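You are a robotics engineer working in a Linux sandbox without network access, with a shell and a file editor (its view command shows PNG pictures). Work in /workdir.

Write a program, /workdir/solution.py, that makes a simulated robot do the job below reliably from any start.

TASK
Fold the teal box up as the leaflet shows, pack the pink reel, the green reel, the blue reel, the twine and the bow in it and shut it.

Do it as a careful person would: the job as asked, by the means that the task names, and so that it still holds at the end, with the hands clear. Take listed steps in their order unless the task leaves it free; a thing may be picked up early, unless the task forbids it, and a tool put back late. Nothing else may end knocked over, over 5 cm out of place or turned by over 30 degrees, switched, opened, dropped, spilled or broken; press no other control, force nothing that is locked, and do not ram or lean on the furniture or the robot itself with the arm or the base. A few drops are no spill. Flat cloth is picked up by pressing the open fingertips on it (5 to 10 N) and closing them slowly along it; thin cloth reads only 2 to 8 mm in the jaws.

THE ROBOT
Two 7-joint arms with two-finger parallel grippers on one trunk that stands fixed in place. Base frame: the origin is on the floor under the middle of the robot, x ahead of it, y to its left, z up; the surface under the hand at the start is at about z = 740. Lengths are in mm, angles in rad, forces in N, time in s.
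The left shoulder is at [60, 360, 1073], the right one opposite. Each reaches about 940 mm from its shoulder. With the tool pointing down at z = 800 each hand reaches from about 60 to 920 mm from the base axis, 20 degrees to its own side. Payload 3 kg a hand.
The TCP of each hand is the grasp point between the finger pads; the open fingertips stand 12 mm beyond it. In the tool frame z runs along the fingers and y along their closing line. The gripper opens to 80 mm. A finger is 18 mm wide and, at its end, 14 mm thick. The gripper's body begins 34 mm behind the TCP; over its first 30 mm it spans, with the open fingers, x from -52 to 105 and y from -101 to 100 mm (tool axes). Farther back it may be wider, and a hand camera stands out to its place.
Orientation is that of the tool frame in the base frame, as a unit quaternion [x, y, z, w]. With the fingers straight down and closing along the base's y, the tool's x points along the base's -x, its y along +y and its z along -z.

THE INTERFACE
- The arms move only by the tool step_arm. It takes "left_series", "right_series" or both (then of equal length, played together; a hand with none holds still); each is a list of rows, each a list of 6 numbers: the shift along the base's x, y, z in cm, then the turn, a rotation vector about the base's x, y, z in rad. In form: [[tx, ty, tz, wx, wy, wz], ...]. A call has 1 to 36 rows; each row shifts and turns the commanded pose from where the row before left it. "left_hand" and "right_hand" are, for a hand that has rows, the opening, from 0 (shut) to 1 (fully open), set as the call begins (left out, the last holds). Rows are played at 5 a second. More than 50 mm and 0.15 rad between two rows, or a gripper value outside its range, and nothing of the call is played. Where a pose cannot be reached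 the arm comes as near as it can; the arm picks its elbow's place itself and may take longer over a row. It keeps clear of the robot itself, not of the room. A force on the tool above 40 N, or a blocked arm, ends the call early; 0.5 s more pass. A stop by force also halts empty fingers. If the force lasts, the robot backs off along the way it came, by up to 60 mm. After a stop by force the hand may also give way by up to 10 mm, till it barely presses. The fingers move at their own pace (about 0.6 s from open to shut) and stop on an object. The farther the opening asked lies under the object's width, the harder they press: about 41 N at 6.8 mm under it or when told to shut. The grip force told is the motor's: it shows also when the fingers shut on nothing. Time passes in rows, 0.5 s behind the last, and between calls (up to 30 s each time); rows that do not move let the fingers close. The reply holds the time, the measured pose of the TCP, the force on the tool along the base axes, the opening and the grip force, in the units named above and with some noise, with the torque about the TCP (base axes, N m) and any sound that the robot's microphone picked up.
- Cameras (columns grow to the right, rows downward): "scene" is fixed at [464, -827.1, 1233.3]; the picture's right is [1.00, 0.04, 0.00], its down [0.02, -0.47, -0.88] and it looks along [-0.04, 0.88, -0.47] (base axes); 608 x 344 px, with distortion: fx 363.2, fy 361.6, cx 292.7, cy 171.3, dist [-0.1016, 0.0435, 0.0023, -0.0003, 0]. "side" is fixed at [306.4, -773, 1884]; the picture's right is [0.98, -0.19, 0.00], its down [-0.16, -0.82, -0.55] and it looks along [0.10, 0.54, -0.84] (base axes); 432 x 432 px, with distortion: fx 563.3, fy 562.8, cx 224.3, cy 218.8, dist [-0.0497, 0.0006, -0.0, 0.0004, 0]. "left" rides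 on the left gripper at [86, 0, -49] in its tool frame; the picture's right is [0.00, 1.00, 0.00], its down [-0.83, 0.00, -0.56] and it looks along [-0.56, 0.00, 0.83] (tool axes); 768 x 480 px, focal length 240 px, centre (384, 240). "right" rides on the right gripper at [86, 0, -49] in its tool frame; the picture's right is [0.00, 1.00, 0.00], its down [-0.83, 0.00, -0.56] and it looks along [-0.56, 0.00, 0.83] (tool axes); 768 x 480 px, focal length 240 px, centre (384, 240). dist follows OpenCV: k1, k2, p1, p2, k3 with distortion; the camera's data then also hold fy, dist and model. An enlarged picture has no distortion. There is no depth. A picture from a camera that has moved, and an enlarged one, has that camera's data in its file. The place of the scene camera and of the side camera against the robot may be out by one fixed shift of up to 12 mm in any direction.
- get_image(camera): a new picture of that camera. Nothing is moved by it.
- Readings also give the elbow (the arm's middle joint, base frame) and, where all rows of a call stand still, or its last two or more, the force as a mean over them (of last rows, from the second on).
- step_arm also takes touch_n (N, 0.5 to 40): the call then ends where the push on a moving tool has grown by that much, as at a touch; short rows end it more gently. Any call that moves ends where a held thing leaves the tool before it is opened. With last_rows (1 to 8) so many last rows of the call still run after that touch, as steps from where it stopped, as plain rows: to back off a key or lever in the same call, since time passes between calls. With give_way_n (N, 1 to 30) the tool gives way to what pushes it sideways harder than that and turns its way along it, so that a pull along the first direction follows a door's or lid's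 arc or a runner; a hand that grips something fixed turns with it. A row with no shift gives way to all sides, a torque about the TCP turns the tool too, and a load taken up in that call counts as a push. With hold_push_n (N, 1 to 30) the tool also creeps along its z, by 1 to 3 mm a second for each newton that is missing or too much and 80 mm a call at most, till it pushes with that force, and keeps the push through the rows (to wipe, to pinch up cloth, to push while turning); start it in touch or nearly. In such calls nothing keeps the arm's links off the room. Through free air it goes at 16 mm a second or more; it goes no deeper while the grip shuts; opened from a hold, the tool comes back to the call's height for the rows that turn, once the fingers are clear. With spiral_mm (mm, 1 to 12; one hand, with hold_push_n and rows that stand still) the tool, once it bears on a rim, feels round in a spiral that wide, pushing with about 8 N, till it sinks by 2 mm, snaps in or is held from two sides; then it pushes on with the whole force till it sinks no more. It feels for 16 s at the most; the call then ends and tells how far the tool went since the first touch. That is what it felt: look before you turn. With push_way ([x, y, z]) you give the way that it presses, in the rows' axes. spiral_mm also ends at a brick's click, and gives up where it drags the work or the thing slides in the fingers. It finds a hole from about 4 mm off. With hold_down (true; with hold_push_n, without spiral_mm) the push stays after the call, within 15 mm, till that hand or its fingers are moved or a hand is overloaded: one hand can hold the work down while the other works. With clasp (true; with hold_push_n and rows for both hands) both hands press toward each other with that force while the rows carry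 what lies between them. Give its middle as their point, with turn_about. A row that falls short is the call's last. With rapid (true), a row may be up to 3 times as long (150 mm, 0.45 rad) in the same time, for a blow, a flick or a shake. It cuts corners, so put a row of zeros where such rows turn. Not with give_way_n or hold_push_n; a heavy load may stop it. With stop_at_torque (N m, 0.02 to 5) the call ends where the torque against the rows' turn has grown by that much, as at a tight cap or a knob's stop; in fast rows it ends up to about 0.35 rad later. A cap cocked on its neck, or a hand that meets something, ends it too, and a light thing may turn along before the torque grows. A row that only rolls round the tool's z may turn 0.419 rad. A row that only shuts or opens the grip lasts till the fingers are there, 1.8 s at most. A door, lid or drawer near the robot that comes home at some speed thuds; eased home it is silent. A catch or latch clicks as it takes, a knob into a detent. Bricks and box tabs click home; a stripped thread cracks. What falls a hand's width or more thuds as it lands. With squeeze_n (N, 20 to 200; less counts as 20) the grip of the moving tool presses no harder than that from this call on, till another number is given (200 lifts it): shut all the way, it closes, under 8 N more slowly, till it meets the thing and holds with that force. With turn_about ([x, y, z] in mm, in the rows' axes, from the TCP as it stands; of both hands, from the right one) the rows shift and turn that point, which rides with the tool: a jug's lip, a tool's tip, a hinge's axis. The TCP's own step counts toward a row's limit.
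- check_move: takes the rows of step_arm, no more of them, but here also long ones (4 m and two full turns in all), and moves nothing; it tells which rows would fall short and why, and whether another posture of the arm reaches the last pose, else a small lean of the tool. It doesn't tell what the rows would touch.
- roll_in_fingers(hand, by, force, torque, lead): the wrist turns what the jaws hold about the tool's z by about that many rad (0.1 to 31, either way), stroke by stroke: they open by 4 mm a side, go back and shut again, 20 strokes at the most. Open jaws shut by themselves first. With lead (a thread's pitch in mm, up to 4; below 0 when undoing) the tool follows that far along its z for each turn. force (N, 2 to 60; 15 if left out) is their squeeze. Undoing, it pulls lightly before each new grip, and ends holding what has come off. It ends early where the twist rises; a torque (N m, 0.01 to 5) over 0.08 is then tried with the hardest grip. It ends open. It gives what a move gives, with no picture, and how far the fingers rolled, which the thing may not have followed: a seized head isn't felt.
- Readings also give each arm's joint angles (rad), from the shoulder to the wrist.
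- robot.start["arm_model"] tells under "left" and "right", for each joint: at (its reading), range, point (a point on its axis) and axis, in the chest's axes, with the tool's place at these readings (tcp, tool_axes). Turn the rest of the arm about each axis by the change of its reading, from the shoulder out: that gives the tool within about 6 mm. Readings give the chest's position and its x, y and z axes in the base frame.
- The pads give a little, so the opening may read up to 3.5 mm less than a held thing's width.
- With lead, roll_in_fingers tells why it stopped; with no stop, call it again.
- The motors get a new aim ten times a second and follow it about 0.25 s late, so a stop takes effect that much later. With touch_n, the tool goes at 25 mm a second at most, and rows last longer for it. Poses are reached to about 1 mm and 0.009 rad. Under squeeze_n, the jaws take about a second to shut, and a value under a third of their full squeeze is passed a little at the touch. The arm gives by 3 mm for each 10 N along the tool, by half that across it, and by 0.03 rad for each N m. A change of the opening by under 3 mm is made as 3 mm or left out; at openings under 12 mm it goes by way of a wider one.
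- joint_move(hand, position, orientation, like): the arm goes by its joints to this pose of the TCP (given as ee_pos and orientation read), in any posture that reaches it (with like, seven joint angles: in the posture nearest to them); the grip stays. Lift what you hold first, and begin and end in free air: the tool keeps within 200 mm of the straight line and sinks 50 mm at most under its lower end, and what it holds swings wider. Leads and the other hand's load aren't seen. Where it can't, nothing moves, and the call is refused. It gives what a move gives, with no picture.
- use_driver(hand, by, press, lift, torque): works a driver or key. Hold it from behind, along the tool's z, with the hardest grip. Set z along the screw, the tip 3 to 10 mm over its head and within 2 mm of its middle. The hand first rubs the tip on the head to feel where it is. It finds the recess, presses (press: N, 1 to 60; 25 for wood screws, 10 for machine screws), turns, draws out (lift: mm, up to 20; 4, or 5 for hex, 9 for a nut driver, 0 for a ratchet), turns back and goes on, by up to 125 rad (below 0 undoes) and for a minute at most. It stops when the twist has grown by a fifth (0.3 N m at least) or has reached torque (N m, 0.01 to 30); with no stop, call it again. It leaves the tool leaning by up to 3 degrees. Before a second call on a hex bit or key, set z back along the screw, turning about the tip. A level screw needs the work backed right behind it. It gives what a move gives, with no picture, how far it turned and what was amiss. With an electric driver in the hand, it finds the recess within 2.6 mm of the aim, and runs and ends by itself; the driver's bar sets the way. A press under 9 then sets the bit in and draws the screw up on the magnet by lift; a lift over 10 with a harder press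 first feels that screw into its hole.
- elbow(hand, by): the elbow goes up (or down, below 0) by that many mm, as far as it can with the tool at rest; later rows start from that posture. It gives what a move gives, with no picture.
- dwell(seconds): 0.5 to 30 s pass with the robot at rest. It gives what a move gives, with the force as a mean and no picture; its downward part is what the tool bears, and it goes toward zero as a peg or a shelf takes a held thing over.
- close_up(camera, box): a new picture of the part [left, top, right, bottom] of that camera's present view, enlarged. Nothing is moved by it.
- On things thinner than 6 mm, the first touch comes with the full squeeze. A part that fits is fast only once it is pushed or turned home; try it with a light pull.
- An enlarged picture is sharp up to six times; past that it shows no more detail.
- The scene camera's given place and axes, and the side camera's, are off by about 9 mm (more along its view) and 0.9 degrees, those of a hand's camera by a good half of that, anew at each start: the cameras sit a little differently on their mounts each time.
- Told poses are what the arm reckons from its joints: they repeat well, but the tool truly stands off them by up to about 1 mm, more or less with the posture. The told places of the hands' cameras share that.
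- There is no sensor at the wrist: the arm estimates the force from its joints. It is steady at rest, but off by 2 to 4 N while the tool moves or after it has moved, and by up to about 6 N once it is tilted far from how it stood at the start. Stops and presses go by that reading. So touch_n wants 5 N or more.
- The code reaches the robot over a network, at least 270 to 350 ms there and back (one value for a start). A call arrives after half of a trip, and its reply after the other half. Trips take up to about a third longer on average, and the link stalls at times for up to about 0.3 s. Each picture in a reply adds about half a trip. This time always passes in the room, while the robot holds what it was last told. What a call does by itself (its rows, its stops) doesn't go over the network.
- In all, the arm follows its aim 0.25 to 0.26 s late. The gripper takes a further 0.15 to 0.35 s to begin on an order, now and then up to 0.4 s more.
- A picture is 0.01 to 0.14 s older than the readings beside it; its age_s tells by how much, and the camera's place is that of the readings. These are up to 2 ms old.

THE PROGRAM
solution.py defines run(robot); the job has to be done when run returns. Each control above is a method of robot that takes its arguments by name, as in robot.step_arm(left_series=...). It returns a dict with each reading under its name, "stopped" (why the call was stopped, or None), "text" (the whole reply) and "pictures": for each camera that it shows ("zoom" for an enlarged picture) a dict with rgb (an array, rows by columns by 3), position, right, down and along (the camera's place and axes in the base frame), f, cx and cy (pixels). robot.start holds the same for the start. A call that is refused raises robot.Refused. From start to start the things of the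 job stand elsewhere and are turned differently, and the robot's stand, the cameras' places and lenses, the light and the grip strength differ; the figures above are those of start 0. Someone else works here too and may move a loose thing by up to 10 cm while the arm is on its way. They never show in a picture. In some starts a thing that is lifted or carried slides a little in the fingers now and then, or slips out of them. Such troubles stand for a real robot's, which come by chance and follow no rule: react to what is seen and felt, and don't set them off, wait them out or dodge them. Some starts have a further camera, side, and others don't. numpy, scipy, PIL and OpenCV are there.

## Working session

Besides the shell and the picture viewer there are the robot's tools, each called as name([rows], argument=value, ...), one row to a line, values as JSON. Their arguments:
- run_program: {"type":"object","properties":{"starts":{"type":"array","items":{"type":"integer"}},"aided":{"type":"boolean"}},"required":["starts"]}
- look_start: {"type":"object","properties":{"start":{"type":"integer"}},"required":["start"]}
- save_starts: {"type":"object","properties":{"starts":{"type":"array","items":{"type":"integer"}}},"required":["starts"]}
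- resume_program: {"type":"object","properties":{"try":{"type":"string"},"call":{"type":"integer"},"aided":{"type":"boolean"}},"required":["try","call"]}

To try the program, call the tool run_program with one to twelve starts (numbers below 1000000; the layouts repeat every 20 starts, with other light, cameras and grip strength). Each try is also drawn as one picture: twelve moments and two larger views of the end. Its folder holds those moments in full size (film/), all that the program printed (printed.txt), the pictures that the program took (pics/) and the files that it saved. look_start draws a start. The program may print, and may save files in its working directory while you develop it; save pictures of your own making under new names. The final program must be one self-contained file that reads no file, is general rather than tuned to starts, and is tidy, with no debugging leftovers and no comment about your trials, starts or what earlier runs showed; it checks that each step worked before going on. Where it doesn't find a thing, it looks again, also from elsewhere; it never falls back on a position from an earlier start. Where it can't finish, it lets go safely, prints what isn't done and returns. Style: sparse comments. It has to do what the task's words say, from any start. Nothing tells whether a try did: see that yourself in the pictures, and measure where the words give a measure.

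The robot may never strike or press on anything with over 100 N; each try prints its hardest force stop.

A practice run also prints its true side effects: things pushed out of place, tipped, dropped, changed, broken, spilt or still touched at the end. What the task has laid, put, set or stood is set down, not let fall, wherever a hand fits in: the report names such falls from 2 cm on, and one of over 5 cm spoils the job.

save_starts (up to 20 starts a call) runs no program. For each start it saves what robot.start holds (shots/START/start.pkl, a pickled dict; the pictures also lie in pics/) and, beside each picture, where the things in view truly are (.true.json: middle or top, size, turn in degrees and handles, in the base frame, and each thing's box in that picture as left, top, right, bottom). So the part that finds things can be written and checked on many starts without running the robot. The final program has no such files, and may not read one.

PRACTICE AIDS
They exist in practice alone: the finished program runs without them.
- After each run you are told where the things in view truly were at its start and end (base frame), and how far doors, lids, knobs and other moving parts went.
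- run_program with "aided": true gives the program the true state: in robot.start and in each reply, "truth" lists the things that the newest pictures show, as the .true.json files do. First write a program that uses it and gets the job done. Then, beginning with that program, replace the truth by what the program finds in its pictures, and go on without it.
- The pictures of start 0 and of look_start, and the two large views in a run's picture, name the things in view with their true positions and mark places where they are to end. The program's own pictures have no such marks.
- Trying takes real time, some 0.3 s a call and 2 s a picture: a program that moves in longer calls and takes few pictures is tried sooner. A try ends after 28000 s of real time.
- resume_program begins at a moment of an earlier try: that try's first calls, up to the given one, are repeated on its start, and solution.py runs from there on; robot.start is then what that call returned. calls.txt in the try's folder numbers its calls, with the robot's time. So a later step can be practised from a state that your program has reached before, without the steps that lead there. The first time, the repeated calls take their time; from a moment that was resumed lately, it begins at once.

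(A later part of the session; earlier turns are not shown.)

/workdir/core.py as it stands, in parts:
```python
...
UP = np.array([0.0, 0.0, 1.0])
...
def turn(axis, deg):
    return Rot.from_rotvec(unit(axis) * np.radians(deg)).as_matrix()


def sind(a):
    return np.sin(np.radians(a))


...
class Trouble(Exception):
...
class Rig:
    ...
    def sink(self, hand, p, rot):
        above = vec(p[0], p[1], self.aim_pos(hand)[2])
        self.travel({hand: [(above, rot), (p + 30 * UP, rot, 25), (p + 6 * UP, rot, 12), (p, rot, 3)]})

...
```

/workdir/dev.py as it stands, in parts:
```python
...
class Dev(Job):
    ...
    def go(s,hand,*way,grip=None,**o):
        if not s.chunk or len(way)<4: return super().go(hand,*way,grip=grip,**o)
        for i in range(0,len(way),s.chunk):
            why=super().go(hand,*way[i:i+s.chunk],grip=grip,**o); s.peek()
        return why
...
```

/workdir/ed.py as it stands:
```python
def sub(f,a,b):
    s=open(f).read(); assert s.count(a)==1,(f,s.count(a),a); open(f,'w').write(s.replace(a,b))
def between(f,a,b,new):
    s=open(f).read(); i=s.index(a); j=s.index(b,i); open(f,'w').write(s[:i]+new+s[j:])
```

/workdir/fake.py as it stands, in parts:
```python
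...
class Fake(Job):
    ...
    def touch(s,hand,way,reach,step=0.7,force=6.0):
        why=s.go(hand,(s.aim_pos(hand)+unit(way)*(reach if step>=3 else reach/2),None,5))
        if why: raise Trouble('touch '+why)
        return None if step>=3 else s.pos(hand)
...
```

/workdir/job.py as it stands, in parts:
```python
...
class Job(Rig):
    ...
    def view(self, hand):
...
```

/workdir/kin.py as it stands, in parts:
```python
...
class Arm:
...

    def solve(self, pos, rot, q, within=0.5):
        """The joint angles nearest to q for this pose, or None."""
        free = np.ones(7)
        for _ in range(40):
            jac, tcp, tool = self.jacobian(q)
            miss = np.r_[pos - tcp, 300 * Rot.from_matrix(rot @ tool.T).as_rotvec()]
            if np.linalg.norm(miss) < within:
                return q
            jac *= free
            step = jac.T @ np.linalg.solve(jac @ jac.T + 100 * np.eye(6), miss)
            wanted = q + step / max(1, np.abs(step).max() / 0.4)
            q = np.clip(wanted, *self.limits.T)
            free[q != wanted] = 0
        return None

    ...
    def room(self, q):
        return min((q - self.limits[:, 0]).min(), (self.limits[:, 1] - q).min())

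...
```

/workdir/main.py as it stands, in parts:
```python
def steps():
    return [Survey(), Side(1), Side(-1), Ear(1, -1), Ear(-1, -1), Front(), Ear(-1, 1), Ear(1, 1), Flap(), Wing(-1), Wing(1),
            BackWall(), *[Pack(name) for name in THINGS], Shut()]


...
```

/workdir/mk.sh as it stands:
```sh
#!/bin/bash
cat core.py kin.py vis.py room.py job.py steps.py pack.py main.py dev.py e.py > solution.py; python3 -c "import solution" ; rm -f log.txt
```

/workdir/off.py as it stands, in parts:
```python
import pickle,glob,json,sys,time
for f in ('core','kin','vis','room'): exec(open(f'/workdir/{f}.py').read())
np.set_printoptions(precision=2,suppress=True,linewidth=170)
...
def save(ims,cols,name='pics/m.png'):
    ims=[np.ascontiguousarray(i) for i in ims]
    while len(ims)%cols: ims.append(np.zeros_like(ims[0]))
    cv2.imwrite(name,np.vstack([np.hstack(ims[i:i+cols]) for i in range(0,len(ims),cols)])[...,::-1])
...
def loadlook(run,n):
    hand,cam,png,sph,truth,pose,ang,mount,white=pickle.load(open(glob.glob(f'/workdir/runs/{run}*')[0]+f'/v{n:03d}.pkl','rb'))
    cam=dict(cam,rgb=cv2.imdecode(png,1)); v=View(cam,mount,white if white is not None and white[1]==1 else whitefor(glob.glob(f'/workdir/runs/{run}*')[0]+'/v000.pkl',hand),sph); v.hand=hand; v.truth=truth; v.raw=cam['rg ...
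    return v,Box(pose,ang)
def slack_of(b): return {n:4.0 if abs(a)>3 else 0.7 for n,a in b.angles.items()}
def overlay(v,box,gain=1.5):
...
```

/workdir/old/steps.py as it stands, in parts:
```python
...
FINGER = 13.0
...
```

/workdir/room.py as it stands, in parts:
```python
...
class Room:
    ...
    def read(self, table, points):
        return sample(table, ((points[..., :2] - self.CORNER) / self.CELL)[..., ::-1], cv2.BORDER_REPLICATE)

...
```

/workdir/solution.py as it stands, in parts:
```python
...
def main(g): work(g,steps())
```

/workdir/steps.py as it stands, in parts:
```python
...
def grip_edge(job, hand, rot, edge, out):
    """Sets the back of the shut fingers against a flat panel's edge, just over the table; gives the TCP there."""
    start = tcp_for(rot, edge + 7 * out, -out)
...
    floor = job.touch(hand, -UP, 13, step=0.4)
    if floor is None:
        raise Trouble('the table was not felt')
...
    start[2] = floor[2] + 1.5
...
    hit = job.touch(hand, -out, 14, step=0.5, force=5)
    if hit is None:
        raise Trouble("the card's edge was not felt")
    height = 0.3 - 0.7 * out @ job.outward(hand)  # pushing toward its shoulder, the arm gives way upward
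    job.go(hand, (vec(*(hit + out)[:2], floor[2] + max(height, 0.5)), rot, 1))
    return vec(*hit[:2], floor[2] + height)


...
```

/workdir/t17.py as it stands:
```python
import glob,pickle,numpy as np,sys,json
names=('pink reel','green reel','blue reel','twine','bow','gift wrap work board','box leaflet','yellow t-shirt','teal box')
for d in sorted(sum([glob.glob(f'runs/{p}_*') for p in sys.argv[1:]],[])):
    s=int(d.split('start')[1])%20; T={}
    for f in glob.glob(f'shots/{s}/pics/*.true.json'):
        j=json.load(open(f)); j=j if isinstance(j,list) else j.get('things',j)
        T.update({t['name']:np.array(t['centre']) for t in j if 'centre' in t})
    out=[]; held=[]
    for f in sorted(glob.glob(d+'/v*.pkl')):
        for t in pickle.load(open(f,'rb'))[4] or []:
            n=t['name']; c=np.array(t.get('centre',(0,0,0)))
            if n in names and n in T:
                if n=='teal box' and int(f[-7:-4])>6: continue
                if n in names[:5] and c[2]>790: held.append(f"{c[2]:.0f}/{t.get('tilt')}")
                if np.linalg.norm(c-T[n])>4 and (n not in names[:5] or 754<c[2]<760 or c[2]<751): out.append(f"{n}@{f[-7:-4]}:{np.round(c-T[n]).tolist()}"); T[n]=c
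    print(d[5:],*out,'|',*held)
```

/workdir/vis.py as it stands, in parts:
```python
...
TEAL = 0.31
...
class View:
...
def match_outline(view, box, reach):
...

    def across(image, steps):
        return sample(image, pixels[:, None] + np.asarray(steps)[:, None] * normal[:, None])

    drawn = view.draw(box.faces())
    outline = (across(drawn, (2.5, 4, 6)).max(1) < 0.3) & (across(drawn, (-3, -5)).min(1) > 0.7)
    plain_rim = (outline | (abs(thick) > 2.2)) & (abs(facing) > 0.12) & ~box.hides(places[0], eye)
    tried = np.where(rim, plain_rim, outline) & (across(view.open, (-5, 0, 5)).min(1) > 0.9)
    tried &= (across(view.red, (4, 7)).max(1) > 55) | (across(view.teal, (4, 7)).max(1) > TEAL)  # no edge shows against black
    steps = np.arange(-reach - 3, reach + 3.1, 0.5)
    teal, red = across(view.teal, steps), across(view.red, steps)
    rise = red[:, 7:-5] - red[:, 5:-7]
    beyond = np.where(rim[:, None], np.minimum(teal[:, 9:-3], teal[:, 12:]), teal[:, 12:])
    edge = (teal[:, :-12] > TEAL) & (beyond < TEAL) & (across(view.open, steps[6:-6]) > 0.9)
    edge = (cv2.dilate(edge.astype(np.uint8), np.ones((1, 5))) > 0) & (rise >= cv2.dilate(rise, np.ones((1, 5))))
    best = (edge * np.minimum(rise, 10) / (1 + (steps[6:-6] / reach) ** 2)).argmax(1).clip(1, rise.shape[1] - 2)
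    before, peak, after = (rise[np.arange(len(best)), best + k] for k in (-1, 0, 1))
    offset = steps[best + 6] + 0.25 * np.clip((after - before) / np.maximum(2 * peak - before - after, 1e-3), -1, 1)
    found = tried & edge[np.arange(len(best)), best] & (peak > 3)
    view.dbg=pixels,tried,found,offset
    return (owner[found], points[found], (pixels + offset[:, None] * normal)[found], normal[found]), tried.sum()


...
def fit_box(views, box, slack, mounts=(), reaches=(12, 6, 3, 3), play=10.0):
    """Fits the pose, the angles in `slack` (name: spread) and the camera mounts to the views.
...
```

```bash
cd /workdir; python3 - <<'E'
from ed import *
sub('steps.py',"""    job.sink(hand, start + 4 * UP, rot)
    floor = job.touch(hand, -UP, 13, step=0.4)
    if floor is None:
        raise Trouble('the table was not felt')
    start[2] = floor[2] + 1.5
    job.go(hand, (start + 1.5 * UP, rot, 1.5), (start - out, rot, 0.6))
""","""    job.sink(hand, start + 4.5 * UP, rot @ turn((1, 0, 0), 3))  # two fingertips landing at once would jolt
    floor = job.touch(hand, -UP, 13, step=0.4)
    if floor is None:
        raise Trouble('the table was not felt')
    floor[2] -= FINGER * sind(3)
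    start[2] = floor[2] + 1.5
    job.go(hand, (start + 2 * UP, None, 1.5), (start + 2 * UP, rot), (start - out, rot, 0.6))
""")
E
echo "def main(g): work(g,steps())" > e.py; ./mk.sh; OMP_NUM_THREADS=1 timeout 570 python3 t24.py b.pkl | cut -c1-90
```

```text
401 rms [1.24 1.3  0.38] max [4.81 4.3  1.05]
('085_start157', 25, np.int64(37), np.int64(53)) [ 1.   0.3 -0.8]
('079_start136', 28, np.int64(48), np.int64(65)) [-0.2 -0.   0. ]
('085_start142', 22, np.int64(48), np.int64(57)) [-0.5 -0.3 -0.5]
('085_start159', 28, np.int64(54), np.int64(55)) [-0.1  0.9 -0.2]
('085_start141', 29, np.int64(54), np.int64(52)) [-0.2  1.7  0.1]
('085_start150', 22, np.int64(60), np.int64(55)) [-1.7 -0.2  0.1]
('085_start154', 29, np.int64(68), np.int64(61)) [ 1.   1.6 -0.5]
('079_start131', 22, np.int64(63), np.int64(54)) [0.4 0.1 0.3]
('079_start130', 22, np.int64(61), np.int64(52)) [0.9 1.9 0.4]
('085_start143', 22, np.int64(64), np.int64(53)) [ 0.7  0.3 -0.6]
('085_start159', 87, np.int64(100), np.int64(68)) [-4.5  0.3 -0.5]
('085_start141', 56, np.int64(151), np.int64(103)) [-0.5 -1.2 -0.1]
('085_start159', 66, np.int64(117), np.int64(78)) [ 0.4 -1.2 -0.4]
('085_start159', 90, np.int64(91), np.int64(56)) [-4.8  2.5 -0.6]
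```

```bash
cd /workdir && python3 - <<'E'
from ed import *
sub('vis.py',"""    tried &= (across(view.red, (4, 7)).max(1) > 55) | (across(view.teal, (4, 7)).max(1) > TEAL)  # no edge shows against black
""","")
sub('vis.py',"""    view.dbg=""","""    tried &= found | (across(view.red, (4, 7)).max(1) > 55) | (across(view.teal, (4, 7)).max(1) > TEAL)  # teal shows no edge on black
    view.dbg=""")
E
./mk.sh; OMP_NUM_THREADS=1 timeout 570 python3 t24.py b.pkl | cut -c1-90; cat > t23.py <<'E'
exec(open('off.py').read())
ims=[]
for run,n in (('085_start141',56),('085_start159',66)):
    v,b=loadlook(run,n)
    f=fit_box([v],b,slack_of(b),reaches=(5,3,3)); print(n,f.good,f.bad,f.box.pose-b.pose)
    ims.append(overlay(v,f.box,1.3))
save(ims,2)
E
python3 t23.py
```

```text
401 rms [1.19 1.3  0.38] max [4.82 4.31 1.18]
('079_start136', 28, np.int64(55), np.int64(65)) [-0.2 -0.2 -0.1]
('085_start154', 29, np.int64(65), np.int64(61)) [ 0.2  1.3 -0.6]
('085_start142', 22, np.int64(57), np.int64(53)) [-0.3 -0.1 -0.6]
('085_start159', 28, np.int64(63), np.int64(57)) [ 0.1  1.1 -0.4]
('085_start150', 22, np.int64(63), np.int64(56)) [-1.8 -0.4  0.2]
('085_start141', 29, np.int64(60), np.int64(53)) [-0.3  1.7  0.2]
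('079_start131', 22, np.int64(71), np.int64(55)) [0.4 0.1 0.3]
('085_start143', 22, np.int64(71), np.int64(53)) [ 0.7  0.3 -0.6]
('079_start130', 22, np.int64(71), np.int64(51)) [1.2 1.9 0.5]
('085_start157', 25, np.int64(71), np.int64(51)) [ 0.8  0.2 -0.6]
('085_start159', 87, np.int64(97), np.int64(69)) [-4.5  0.3 -0.5]
('085_start141', 56, np.int64(158), np.int64(101)) [-0.4 -1.3 -0.1]
('085_start159', 90, np.int64(94), np.int64(59)) [-4.8  2.5 -0.6]
('085_start150', 54, np.int64(157), np.int64(88)) [ 0.2 -0.6  0.3]
56 158 101 [ 1.76 -2.81  0.78]
66 162 86 [-0.8   0.59  0.15]
```

View /workdir/pics/m.png

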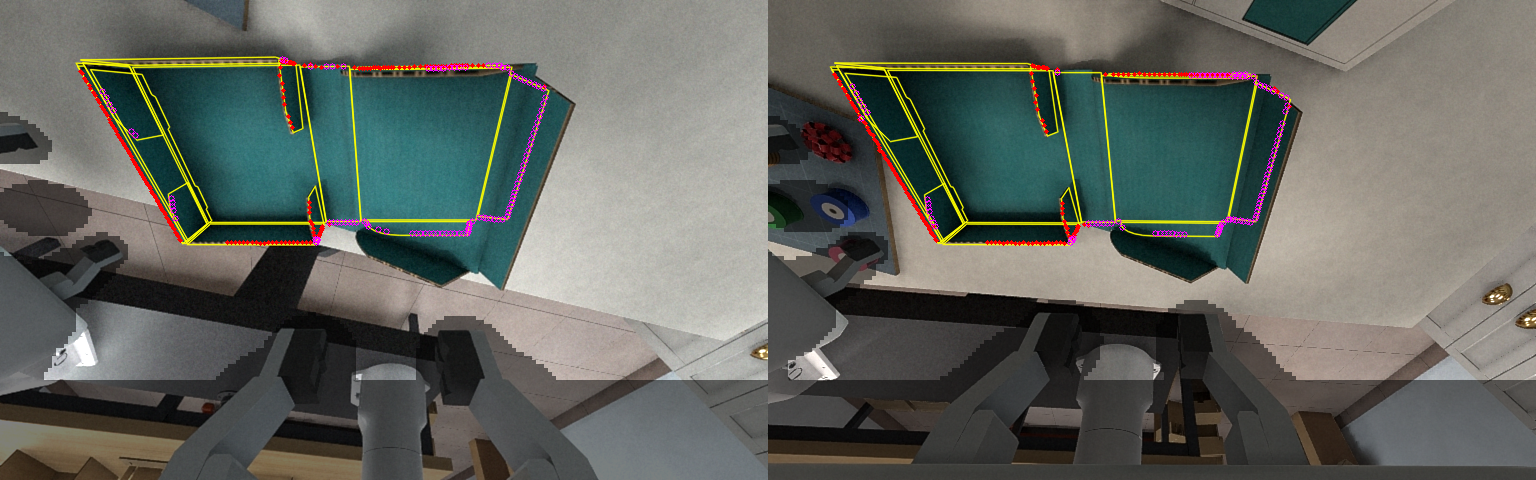

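```bash
cd /workdir && grep -n "within" fake.py | head; python3 - <<'E'
from ed import *
sub('vis.py',"    view.dbg=pixels,tried,found,offset\n","")
sub('off.py',"exec(open(f'/workdir/{f}.py').read())","exec(open(f'/workdir/{f}.py').read().replace('    return (owner[found]','    view.dbg=pixels,tried,found,offset\\n    return (owner[found]'))")
E
head -20 fake.py | cut -c1-200; python3 t17.py 085 2>&1 | tail -12 | cut -c1-200
```

```text
"""Offline kinematic stand-in: python3 fake.py [seeds] [layouts...]"""
import pickle,glob,json,sys,time,traceback,os
os.environ['OMP_NUM_THREADS']='1'; os.environ['OPENBLAS_NUM_THREADS']='1'
for f in ('core','kin','vis','room','job','steps','pack','main'): exec(compile(open(f'/workdir/{f}.py').read(),f,'exec'))
cv2.setNumThreads(1)
np.set_printoptions(precision=2,suppress=True,linewidth=170)
ROOMS=pickle.load(open('/workdir/rooms.pkl','rb'))
class Robot:
    class Refused(Exception): pass
    def __init__(s,n):
        s.start=pickle.load(open(f'/workdir/shots/{n%20}/start.pkl','rb')); s.arms={h:Arm(s.start,h) for h in (L,R)}
        s.q={h:np.array(s.start[h+'_joint angles']) for h in (L,R)}; s.g={L:80,R:80}; s.t=0; s.sq=False; s.least=(1e9,''); s.tight=s.q2=(9,'')
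    def reply(s,text='heard: click click'):
        r=dict(time=s.t,stopped=None,text=text)
        for h in (L,R):
            _,_,p,rot=s.arms[h].chain(s.q[h]); r.update({h+'_ee_pos':p,h+'_orientation':Rot.from_matrix(rot).as_quat(),h+'_force':[0,0,0],h+'_grip_width':s.g[h],h+'_joint angles':s.q[h]})
        return r
    def watch(s):
        g=gap_between(*[s.arms[h].spheres(s.q[h]) for h in (L,R)]); r=min(s.arms[h].room(s.q[h]) for h in (L,R))
        if g<s.least[0]: s.least=(g,s.where())
085_start141 | 815/0 815/1 815/0 815/0 814/0
085_start142 | 815/0 815/0 815/0 814/0 815/0
085_start143 | 814/0 814/0 814/0 814/0 814/0
085_start150 | 814/0 813/0 814/0 813/0 814/0
085_start154 | 815/0 814/0 814/0 814/0 814/0
085_start157 |
085_start159 | 814/0 814/0 814/0 814/0 814/0
```

```bash
cd /workdir && python3 - <<'E'
from ed import *
sub('kin.py',"def solve(self, pos, rot, q, within=0.5):","def solve(self, pos, rot, q):")
sub('kin.py',"< within:","< 0.5:")
E
grep -n "solve(" fake.py | cut -c1-200
cat > mkf.sh <<'E'
#!/bin/bash
cat core.py kin.py vis.py room.py job.py steps.py pack.py main.py final.py > solution.py; python3 -c "import solution"; wc -l solution.py
E
chmod +x mkf.sh; ./mkf.sh; python3 -m pyflakes solution.py 2>&1 | head; grep -n "open(\|pickle\|truth\|dbg" solution.py
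```

```text
35:                q=s.arms[h].solve(*pose[h],s.q[h],0.05)
41:        s.t+=2; s.hops+=1; q=s.arms[hand].solve(np.array(position),Rot.from_quat(orientation).as_matrix(),np.array(like),0.05)
1671 solution.py
python3.13: No module named pyflakes
```

run_program(starts=[217,201,204,206,213,219])

```text
start 217: the program ran to its end; ended at 1688 s after 764 calls; force stops 0; side effects: none; picture: runs/089_start217/film.png
truly, at the start (base frame, mm): teal box middle [420.0, -117.0, 741.0], turned 176.0 degrees; pink reel middle [501.0, 191.0, 757.0], turned -78.0 degrees; teal box inside top [419.0, -119.0, 743.0], turned 176.0 degrees; green reel middle [526.0, 278.0, 757.0], turned -78.0 degrees; blue reel middle [583.0, 208.0, 757.0], turned -78.0 degrees; twine middle [608.0, 295.0, 757.0], turned -78.0 degrees; bow middle [665.0, 225.0, 757.0], turned -78.0 degrees; box leaflet middle [674.0, -229.0, 873.0], turned -88.0 degrees; gift wrap work board middle [575.0, 247.0, 744.0], turned -78.0 degrees; teal box left side middle [529.0, -125.0, 741.0], turned to 0.0 degrees (shut 90.0, open 0.0); teal box left back ear middle [522.0, -229.0, 741.0], turned to 0.0 degrees (shut 90.0, open 0.0); yellow t-shirt middle [501.0, 559.0, 770.0], its own corners (two of the hem, then the upper outer ends) [[471.0, 547.0, 751.0], [496.0, 542.0, 741.0], [561.0, 474.0, 741.0], [478.0, 660.0, 742.0]], the middle of its top edge [547.0, 577.0, 742.0], 22% lying open; teal box left front ear middle [537.0, -18.0, 741.0], turned to -0.0 degrees (shut 90.0, open 0.0); teal box back wall middle [412.0, -222.0, 741.0], turned to -0.0 degrees (shut 90.0, open 0.0); teal box front wall middle [427.0, -12.0, 741.0], turned to -0.0 degrees (shut 90.0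, open 0.0); teal box wall top middle [429.0, 15.0, 741.0], turned to -0.0 degrees (shut 90.0, open 0.0)
truly, at the end (base frame, mm): teal box middle [435.0, -99.0, 741.0], turned -179.0 degrees; pink reel middle [402.0, -148.0, 752.0], turned -48.0 degrees; teal box inside top [435.0, -101.0, 743.0], turned -179.0 degrees; green reel middle [466.0, -151.0, 752.0], turned -63.0 degrees; blue reel middle [383.0, -89.0, 752.0], turned -78.0 degrees; twine middle [488.0, -89.0, 752.0], turned -78.0 degrees; bow middle [434.0, -59.0, 752.0], turned -79.0 degrees; teal box wall top middle [434.0, -20.0, 789.0], turned to 82.1 degrees (shut 90.0, open 0.0); teal box right front ear middle [377.0, -21.0, 765.0], turned to 89.6 degrees (shut 90.0, open 0.0); teal box lid middle [435.0, -106.0, 787.0], turned to 93.9 degrees (shut 90.0, open 0.0); teal box inner wall middle [434.0, -24.0, 766.0], turned to 96.9 degrees (shut 90.0, open 0.0); teal box lid flap middle [434.0, -29.0, 766.0], turned to 85.8 degrees (shut 90.0, open 0.0); teal box front wall middle [434.0, -17.0, 765.0], turned to 89.4 degrees (shut 90.0, open 0.0); teal box right lid wing middle [354.0, -104.0, 769.0], turned to 92.8 degrees (shut 90.0, open 0.0); teal box right side middle [348.0, -100.0, 765.0], turned to 89.4 degrees (shut 90.0, open 0.0); teal box left front ear middle [492.0, -20.0, 765.0], turned to 89.6 degrees (shut 90.0, open 0.0)
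truly, parts that move: teal box left side turns from 90 (shut) to 0 (open) degrees: 0 at the start, 0 to 160.2 on the way, 88.8 at the end; teal box left back ear turns from 90 (shut) to 0 (open) degrees: 0 at the start, -75 to 171.4 on the way, 89.6 at the end; teal box left front ear turns from 90 (shut) to 0 (open) degrees: -0 at the start, -75 to 170.3 on the way, 89.6 at the end; teal box back wall turns from 90 (shut) to 0 (open) degrees: -0 at the start, -1.6 to 90.6 on the way, 87.4 at the end; teal box front wall turns from 90 (shut) to 0 (open) degrees: -0 at the start, -0 to 90.7 on the way, 89.4 at the end; teal box wall top turns from 90 (shut) to 0 (open) degrees: -0 at the start, -0 to 98.4 on the way, 82.1 at the end; teal box inner wall turns from 90 (shut) to 0 (open) degrees: 0 at the start, -1.3 to 104.8 on the way, 96.9 at the end; teal box left lid wing turns from 90 (shut) to 0 (open) degrees: 0 at the start, 0 to 172 on the way, 94.2 at the end
The box is folded, packed and shut.

start 201: the program ran to its end; ended at 1591 s after 705 calls; force stops 0; side effects: none; picture: runs/089_start201/film.png
truly, at the start (base frame, mm): teal box middle [550.0, -258.0, 741.0], turned -174.0 degrees; pink reel middle [739.0, -33.0, 757.0], turned -8.0 degrees; teal box inside top [550.0, -260.0, 743.0], turned -174.0 degrees; green reel middle [666.0, 19.0, 757.0], turned -8.0 degrees; blue reel middle [751.0, 50.0, 757.0], turned -8.0 degrees; twine middle [677.0, 102.0, 757.0], turned -8.0 degrees; bow middle [762.0, 133.0, 757.0], turned -8.0 degrees; teal box left side middle [660.0, -247.0, 741.0], turned to 0.0 degrees (shut 90.0, open 0.0); teal box front wall middle [539.0, -153.0, 741.0], turned to -0.0 degrees (shut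 90.0, open 0.0); teal box back wall middle [561.0, -363.0, 741.0], turned to -0.0 degrees (shut 90.0, open 0.0); teal box left front ear middle [648.0, -140.0, 741.0], turned to -0.0 degrees (shut 90.0, open 0.0); teal box left back ear middle [670.0, -351.0, 741.0], turned to 0.0 degrees (shut 90.0, open 0.0); teal box wall top middle [536.0, -127.0, 741.0], turned to -0.0 degrees (shut 90.0, open 0.0); yellow t-shirt middle [651.0, 409.0, 770.0], its own corners (two of the hem, then the upper outer ends) [[621.0, 397.0, 751.0], [646.0, 392.0, 741.0], [711.0, 324.0, 741.0], [628.0, 510.0, 742.0]], the middle of its top edge [697.0, 427.0, 742.0], 22% lying open; teal box right side middle [440.0, -269.0, 741.0], turned to 0.0 degrees (shut 90.0, open 0.0); teal box inner wall middle [533.0, -100.0, 741.0], turned to 0.0 degrees (shut 90.0, open 0.0)
truly, at the end (base frame, mm): teal box middle [509.0, -97.0, 741.0], turned -170.0 degrees; pink reel middle [488.0, -151.0, 752.0], turned 68.0 degrees; teal box inside top [510.0, -99.0, 743.0], turned -170.0 degrees; green reel middle [550.0, -143.0, 752.0], turned 22.0 degrees; blue reel middle [454.0, -96.0, 752.0], turned -28.0 degrees; twine middle [559.0, -78.0, 752.0], turned -8.0 degrees; bow middle [502.0, -59.0, 752.0], turned -8.0 degrees; teal box wall top middle [495.0, -20.0, 789.0], turned to 81.7 degrees (shut 90.0, open 0.0); teal box right front ear middle [439.0, -30.0, 765.0], turned to 89.6 degrees (shut 90.0, open 0.0); teal box lid middle [511.0, -104.0, 787.0], turned to 93.9 degrees (shut 90.0, open 0.0); teal box inner wall middle [496.0, -23.0, 766.0], turned to 97.4 degrees (shut 90.0, open 0.0); teal box lid flap middle [497.0, -28.0, 766.0], turned to 85.8 degrees (shut 90.0, open 0.0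); teal box front wall middle [495.0, -16.0, 765.0], turned to 89.4 degrees (shut 90.0, open 0.0); teal box right lid wing middle [431.0, -116.0, 769.0], turned to 93.0 degrees (shut 90.0, open 0.0); teal box right side middle [424.0, -113.0, 765.0], turned to 89.4 degrees (shut 90.0, open 0.0); teal box left front ear middle [552.0, -9.0, 765.0], turned to 89.6 degrees (shut 90.0, open 0.0)
truly, parts that move: teal box left side turns from 90 (shut) to 0 (open) degrees: 0 at the start, 0 to 154.7 on the way, 89.4 at the end; teal box front wall turns from 90 (shut) to 0 (open) degrees: -0 at the start, -0.1 to 90.8 on the way, 89.4 at the end; teal box back wall turns from 90 (shut) to 0 (open) degrees: -0 at the start, -0.3 to 90.6 on the way, 87.4 at the end; teal box left front ear turns from 90 (shut) to 0 (open) degrees: -0 at the start, -54.8 to 170.8 on the way, 89.6 at the end; teal box left back ear turns from 90 (shut) to 0 (open) degrees: 0 at the start, -54.8 to 170.9 on the way, 89.6 at the end; teal box wall top turns from 90 (shut) to 0 (open) degrees: -0 at the start, -0 to 98.8 on the way, 81.7 at the end; teal box right side turns from 90 (shut) to 0 (open) degrees: 0 at the start, 0 to 157.8 on the way, 89.4 at the end; teal box inner wall turns from 90 (shut) to 0 (open) degrees: 0 at the start, 0 to 105.4 on the way, 97.4 at the end
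The box is folded, packed and shut.

start 204: the program ran to its end; ended at 1393 s after 617 calls; force stops 0; side effects: none; picture: runs/089_start204/film.png
truly, at the start (base frame, mm): teal box middle [536.0, -190.0, 741.0], turned 147.0 degrees; pink reel middle [636.0, 279.0, 757.0], turned 153.0 degrees; teal box inside top [535.0, -191.0, 743.0], turned 147.0 degrees; green reel middle [689.0, 205.0, 757.0], turned 153.0 degrees; blue reel middle [598.0, 204.0, 757.0], turned 153.0 degrees; twine middle [651.0, 130.0, 757.0], turned 153.0 degrees; bow middle [560.0, 129.0, 757.0], turned 153.0 degrees; teal box front wall middle [593.0, -101.0, 741.0], turned to -0.0 degrees (shut 90.0, open 0.0); teal box wall top middle [608.0, -79.0, 741.0], turned to -0.0 degrees (shut 90.0, open 0.0); teal box right side middle [444.0, -130.0, 741.0], turned to 0.0 degrees (shut 90.0, open 0.0); teal box right front ear middle [502.0, -40.0, 741.0], turned to -0.0 degrees (shut 90.0, open 0.0); teal box inner wall middle [622.0, -56.0, 741.0], turned to 0.0 degrees (shut 90.0, open 0.0); gift wrap work board middle [634.0, 186.0, 744.0], turned 153.0 degrees; teal box left side middle [629.0, -249.0, 741.0], turned to 0.0 degrees (shut 90.0, open 0.0); teal box left front ear middle [687.0, -159.0, 741.0], turned to -0.0 degrees (shut 90.0, open 0.0); teal box back wall middle [480.0, -279.0, 741.0], turned to -0.0 degrees (shut 90.0, open 0.0)
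truly, at the end (base frame, mm): teal box middle [542.0, -101.0, 741.0], turned -179.0 degrees; pink reel middle [511.0, -151.0, 752.0], turned 153.0 degrees; teal box inside top [542.0, -102.0, 743.0], turned -179.0 degrees; green reel middle [576.0, -153.0, 752.0], turned 154.0 degrees; blue reel middle [492.0, -91.0, 752.0], turned 138.0 degrees; twine middle [595.0, -90.0, 752.0], turned 153.0 degrees; bow middle [542.0, -61.0, 752.0], turned 154.0 degrees; teal box wall top middle [541.0, -22.0, 789.0], turned to 82.9 degrees (shut 90.0, open 0.0); teal box right front ear middle [483.0, -23.0, 765.0], turned to 89.6 degrees (shut 90.0, open 0.0); teal box lid middle [542.0, -108.0, 786.0], turned to 94.7 degrees (shut 90.0, open 0.0); teal box inner wall middle [541.0, -26.0, 766.0], turned to 96.1 degrees (shut 90.0, open 0.0); teal box front wall middle [541.0, -19.0, 765.0], turned to 89.4 degrees (shut 90.0, open 0.0); teal box lid flap middle [541.0, -31.0, 764.0], turned to 85.0 degrees (shut 90.0, open 0.0); teal box right lid wing middle [461.0, -107.0, 767.0], turned to 93.4 degrees (shut 90.0, open 0.0); teal box right side middle [456.0, -102.0, 765.0], turned to 89.6 degrees (shut 90.0, open 0.0); teal box left front ear middle [598.0, -21.0, 765.0], turned to 89.6 degrees (shut 90.0, open 0.0)
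truly, parts that move: teal box front wall turns from 90 (shut) to 0 (open) degrees: -0 at the start, -0 to 90.8 on the way, 89.4 at the end; teal box wall top turns from 90 (shut) to 0 (open) degrees: -0 at the start, -0 to 98.3 on the way, 82.9 at the end; teal box right side turns from 90 (shut) to 0 (open) degrees: 0 at the start, 0 to 158.8 on the way, 89.6 at the end; teal box right front ear turns from 90 (shut) to 0 (open) degrees: -0 at the start, -70.2 to 170.3 on the way, 89.6 at the end; teal box inner wall turns from 90 (shut) to 0 (open) degrees: 0 at the start, 0 to 103.7 on the way, 96.1 at the end; teal box left side turns from 90 (shut) to 0 (open) degrees: 0 at the start, 0 to 157 on the way, 89.6 at the end; teal box left front ear turns from 90 (shut) to 0 (open) degrees: -0 at the start, -62.4 to 171.6 on the way, 89.6 at the end; teal box back wall turns from 90 (shut) to 0 (open) degrees: -0 at the start, -1.5 to 90.6 on the way, 87.5 at the end
The box is folded, packed and shut.

start 206: the program ran to its end; ended at 1447 s after 667 calls; force stops 0; side effects: none; picture: runs/089_start206/film.png
truly, at the start (base frame, mm): teal box middle [565.0, -247.0, 741.0], turned 141.0 degrees; pink reel middle [465.0, 201.0, 757.0], turned -144.0 degrees; teal box inside top [564.0, -249.0, 743.0], turned 141.0 degrees; green reel middle [554.0, 215.0, 757.0], turned -144.0 degrees; blue reel middle [515.0, 134.0, 757.0], turned -144.0 degrees; twine middle [604.0, 147.0, 757.0], turned -144.0 degrees; bow middle [564.0, 66.0, 757.0], turned -144.0 degrees; teal box front wall middle [632.0, -166.0, 741.0], turned to -0.0 degrees (shut 90.0, open 0.0); teal box wall top middle [649.0, -145.0, 741.0], turned to -0.0 degrees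 (shut 90.0, open 0.0); teal box right side middle [480.0, -178.0, 741.0], turned to 0.0 degrees (shut 90.0, open 0.0); teal box right front ear middle [548.0, -95.0, 741.0], turned to -0.0 degrees (shut 90.0, open 0.0); gift wrap work board middle [547.0, 157.0, 744.0], turned -144.0 degrees; teal box inner wall middle [665.0, -124.0, 741.0], turned to 0.0 degrees (shut 90.0, open 0.0); teal box left side middle [651.0, -317.0, 741.0], turned to 0.0 degrees (shut 90.0, open 0.0); teal box left front ear middle [719.0, -233.0, 741.0], turned to -0.0 degrees (shut 90.0, open 0.0); teal box back wall middle [499.0, -329.0, 741.0], turned to -0.0 degrees (shut 90.0, open 0.0)
truly, at the end (base frame, mm): teal box middle [549.0, -96.0, 741.0], turned -179.0 degrees; pink reel middle [517.0, -145.0, 752.0], turned -115.0 degrees; teal box inside top [549.0, -98.0, 743.0], turned -179.0 degrees; green reel middle [580.0, -148.0, 752.0], turned -145.0 degrees; blue reel middle [497.0, -86.0, 752.0], turned -144.0 degrees; twine middle [601.0, -85.0, 752.0], turned -144.0 degrees; bow middle [547.0, -56.0, 752.0], turned -144.0 degrees; teal box wall top middle [548.0, -17.0, 789.0], turned to 81.5 degrees (shut 90.0, open 0.0); teal box right front ear middle [490.0, -18.0, 765.0], turned to 89.6 degrees (shut 90.0, open 0.0); teal box lid middle [549.0, -103.0, 787.0], turned to 93.9 degrees (shut 90.0, open 0.0); teal box inner wall middle [548.0, -21.0, 766.0], turned to 97.5 degrees (shut 90.0, open 0.0); teal box lid flap middle [548.0, -26.0, 766.0], turned to 85.7 degrees (shut 90.0, open 0.0); teal box front wall middle [548.0, -14.0, 765.0], turned to 89.4 degrees (shut 90.0, open 0.0); teal box right lid wing middle [467.0, -101.0, 769.0], turned to 92.4 degrees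 (shut 90.0, open 0.0); teal box right side middle [462.0, -97.0, 765.0], turned to 89.4 degrees (shut 90.0, open 0.0); teal box left front ear middle [605.0, -17.0, 765.0], turned to 89.6 degrees (shut 90.0, open 0.0)
truly, parts that move: teal box front wall turns from 90 (shut) to 0 (open) degrees: -0 at the start, -0 to 90.8 on the way, 89.4 at the end; teal box wall top turns from 90 (shut) to 0 (open) degrees: -0 at the start, -0 to 98.2 on the way, 81.5 at the end; teal box right side turns from 90 (shut) to 0 (open) degrees: 0 at the start, 0 to 157.4 on the way, 89.4 at the end; teal box right front ear turns from 90 (shut) to 0 (open) degrees: -0 at the start, -64.4 to 170 on the way, 89.6 at the end; teal box inner wall turns from 90 (shut) to 0 (open) degrees: 0 at the start, 0 to 104.8 on the way, 97.5 at the end; teal box left side turns from 90 (shut) to 0 (open) degrees: 0 at the start, 0 to 154.2 on the way, 88.8 at the end; teal box left front ear turns from 90 (shut) to 0 (open) degrees: -0 at the start, -53 to 170 on the way, 89.6 at the end; teal box back wall turns from 90 (shut) to 0 (open) degrees: -0 at the start, -1.7 to 90.6 on the way, 87.4 at the end
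The box is folded, packed and shut.

start 213: the program ran to its end; ended at 1468 s after 675 calls; force stops 0; side effects: none; picture: runs/089_start213/film.png
truly, at the start (base frame, mm): teal box middle [546.0, -307.0, 741.0], turned -163.0 degrees; pink reel middle [670.0, -1.0, 757.0], turned 2.0 degrees; teal box inside top [546.0, -309.0, 743.0], turned -163.0 degrees; green reel middle [589.0, 37.0, 757.0], turned 2.0 degrees; blue reel middle [667.0, 83.0, 757.0], turned 2.0 degrees; twine middle [585.0, 121.0, 757.0], turned 2.0 degrees; bow middle [664.0, 167.0, 757.0], turned 2.0 degrees; gift wrap work board middle [627.0, 81.0, 744.0], turned 2.0 degrees; yellow t-shirt middle [552.0, 409.0, 770.0], its own corners (two of the hem, then the upper outer ends) [[521.0, 396.0, 751.0], [546.0, 392.0, 741.0], [611.0, 324.0, 741.0], [528.0, 509.0, 742.0]], the middle of its top edge [597.0, 426.0, 742.0], 22% lying open; teal box right side middle [440.0, -339.0, 741.0], turned to 0.0 degrees (shut 90.0, open 0.0); teal box back wall middle [576.0, -408.0, 741.0], turned to -0.0 degrees (shut 90.0, open 0.0); teal box front wall middle [516.0, -206.0, 741.0], turned to -0.0 degrees (shut 90.0, open 0.0); teal box right back ear middle [470.0, -439.0, 741.0], turned to 0.0 degrees (shut 90.0, open 0.0); teal box left side middle [651.0, -275.0, 741.0], turned to 0.0 degrees (shut 90.0, open 0.0); teal box wall top middle [508.0, -180.0, 741.0], turned to -0.0 degrees (shut 90.0, open 0.0); teal box right front ear middle [410.0, -236.0, 741.0], turned to -0.0 degrees (shut 90.0, open 0.0)
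truly, at the end (base frame, mm): teal box middle [539.0, -155.0, 741.0], turned -179.0 degrees; pink reel middle [506.0, -206.0, 752.0], turned 2.0 degrees; teal box inside top [539.0, -157.0, 743.0], turned -179.0 degrees; green reel middle [572.0, -206.0, 752.0], turned 2.0 degrees; blue reel middle [487.0, -145.0, 752.0], turned 17.0 degrees; twine middle [591.0, -144.0, 752.0], turned 2.0 degrees; bow middle [539.0, -116.0, 752.0], turned 2.0 degrees; teal box wall top middle [538.0, -77.0, 789.0], turned to 81.7 degrees (shut 90.0, open 0.0); teal box right front ear middle [481.0, -77.0, 765.0], turned to 89.6 degrees (shut 90.0, open 0.0); teal box lid middle [539.0, -162.0, 787.0], turned to 93.8 degrees (shut 90.0, open 0.0); teal box inner wall middle [538.0, -81.0, 766.0], turned to 97.3 degrees (shut 90.0, open 0.0); teal box lid flap middle [538.0, -85.0, 766.0], turned to 85.8 degrees (shut 90.0, open 0.0); teal box front wall middle [538.0, -73.0, 765.0], turned to 89.4 degrees (shut 90.0, open 0.0); teal box right lid wing middle [458.0, -160.0, 769.0], turned to 92.8 degrees (shut 90.0, open 0.0); teal box right side middle [452.0, -156.0, 765.0], turned to 89.4 degrees (shut 90.0, open 0.0); teal box left front ear middle [596.0, -76.0, 765.0], turned to 89.6 degrees (shut 90.0, open 0.0)
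truly, parts that move: teal box right side turns from 90 (shut) to 0 (open) degrees: 0 at the start, 0 to 157.4 on the way, 89.4 at the end; teal box back wall turns from 90 (shut) to 0 (open) degrees: -0 at the start, -1.3 to 90.6 on the way, 87.4 at the end; teal box front wall turns from 90 (shut) to 0 (open) degrees: -0 at the start, -0 to 90.8 on the way, 89.4 at the end; teal box right back ear turns from 90 (shut) to 0 (open) degrees: 0 at the start, -63.9 to 171.5 on the way, 89.6 at the end; teal box left side turns from 90 (shut) to 0 (open) degrees: 0 at the start, 0 to 156.6 on the way, 88.8 at the end; teal box wall top turns from 90 (shut) to 0 (open) degrees: -0 at the start, -0 to 98.5 on the way, 81.7 at the end; teal box right front ear turns from 90 (shut) to 0 (open) degrees: -0 at the start, -63.9 to 169.2 on the way, 89.6 at the end; teal box inner wall turns from 90 (shut) to 0 (open) degrees: 0 at the start, 0 to 107.1 on the way, 97.3 at the end
The box is folded, packed and shut.

start 219: the program ran to its end; ended at 1853 s after 829 calls; force stops 0; side effects: none; picture: runs/089_start219/film.png
truly, at the start (base frame, mm): teal box middle [437.0, -295.0, 741.0], turned 166.0 degrees; pink reel middle [330.0, 28.0, 757.0], turned -109.0 degrees; teal box inside top [436.0, -297.0, 743.0], turned 166.0 degrees; green reel middle [395.0, 90.0, 757.0], turned -109.0 degrees; blue reel middle [409.0, 1.0, 757.0], turned -109.0 degrees; twine middle [475.0, 64.0, 757.0], turned -109.0 degrees; bow middle [489.0, -26.0, 757.0], turned -109.0 degrees; box leaflet middle [743.0, -363.0, 873.0], turned -99.0 degrees; teal box left side middle [544.0, -321.0, 741.0], turned to 0.0 degrees (shut 90.0, open 0.0); teal box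 left back ear middle [519.0, -423.0, 741.0], turned to 0.0 degrees (shut 90.0, open 0.0); teal box left front ear middle [569.0, -217.0, 741.0], turned to -0.0 degrees (shut 90.0, open 0.0); teal box back wall middle [412.0, -398.0, 741.0], turned to -0.0 degrees (shut 90.0, open 0.0); teal box front wall middle [462.0, -193.0, 741.0], turned to -0.0 degrees (shut 90.0, open 0.0); teal box left lid wing middle [484.0, -521.0, 741.0], turned to 0.0 degrees (shut 90.0, open 0.0); teal box wall top middle [468.0, -167.0, 741.0], turned to -0.0 degrees (shut 90.0, open 0.0); gift wrap work board middle [422.0, 39.0, 744.0], turned -109.0 degrees
truly, at the end (base frame, mm): teal box middle [516.0, -183.0, 741.0], turned 174.0 degrees; pink reel middle [479.0, -230.0, 752.0], turned -120.0 degrees; teal box inside top [516.0, -185.0, 743.0], turned 174.0 degrees; green reel middle [544.0, -234.0, 752.0], turned -135.0 degrees; blue reel middle [467.0, -166.0, 752.0], turned -120.0 degrees; twine middle [571.0, -177.0, 752.0], turned -120.0 degrees; bow middle [523.0, -144.0, 752.0], turned -120.0 degrees; teal box wall top middle [524.0, -105.0, 789.0], turned to 81.5 degrees (shut 90.0, open 0.0); teal box lid middle [515.0, -191.0, 787.0], turned to 93.4 degrees (shut 90.0, open 0.0); teal box right front ear middle [467.0, -100.0, 765.0], turned to 89.6 degrees (shut 90.0, open 0.0); teal box lid flap middle [523.0, -114.0, 767.0], turned to 86.3 degrees (shut 90.0, open 0.0); teal box inner wall middle [523.0, -109.0, 766.0], turned to 97.6 degrees (shut 90.0, open 0.0); teal box front wall middle [524.0, -102.0, 765.0], turned to 89.4 degrees (shut 90.0, open 0.0); teal box right lid wing middle [435.0, -179.0, 769.0], turned to 93.2 degrees (shut 90.0, open 0.0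); teal box right side middle [429.0, -175.0, 765.0], turned to 89.3 degrees (shut 90.0, open 0.0); teal box left front ear middle [581.0, -111.0, 765.0], turned to 89.6 degrees (shut 90.0, open 0.0)
truly, parts that move: teal box left side turns from 90 (shut) to 0 (open) degrees: 0 at the start, 0 to 160.2 on the way, 88.8 at the end; teal box left back ear turns from 90 (shut) to 0 (open) degrees: 0 at the start, -75 to 172 on the way, 89.6 at the end; teal box left front ear turns from 90 (shut) to 0 (open) degrees: -0 at the start, -75 to 172 on the way, 89.6 at the end; teal box back wall turns from 90 (shut) to 0 (open) degrees: -0 at the start, -0.2 to 90.6 on the way, 87.4 at the end; teal box front wall turns from 90 (shut) to 0 (open) degrees: -0 at the start, -0 to 90.7 on the way, 89.4 at the end; teal box left lid wing turns from 90 (shut) to 0 (open) degrees: 0 at the start, 0 to 172 on the way, 94.5 at the end; teal box wall top turns from 90 (shut) to 0 (open) degrees: -0 at the start, -0 to 98 on the way, 81.5 at the end; teal box inner wall turns from 90 (shut) to 0 (open) degrees: 0 at the start, 0 to 105.5 on the way, 97.6 at the end
The box is folded, packed and shut.
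```

```bash
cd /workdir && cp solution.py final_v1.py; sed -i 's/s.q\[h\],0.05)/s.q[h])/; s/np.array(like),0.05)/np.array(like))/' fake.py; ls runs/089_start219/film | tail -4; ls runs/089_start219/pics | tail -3
```

```text
08_994s.png
09_1224s.png
10_1513s.png
11_1853s.png
878_left.png
894_left.json
894_left.png
```

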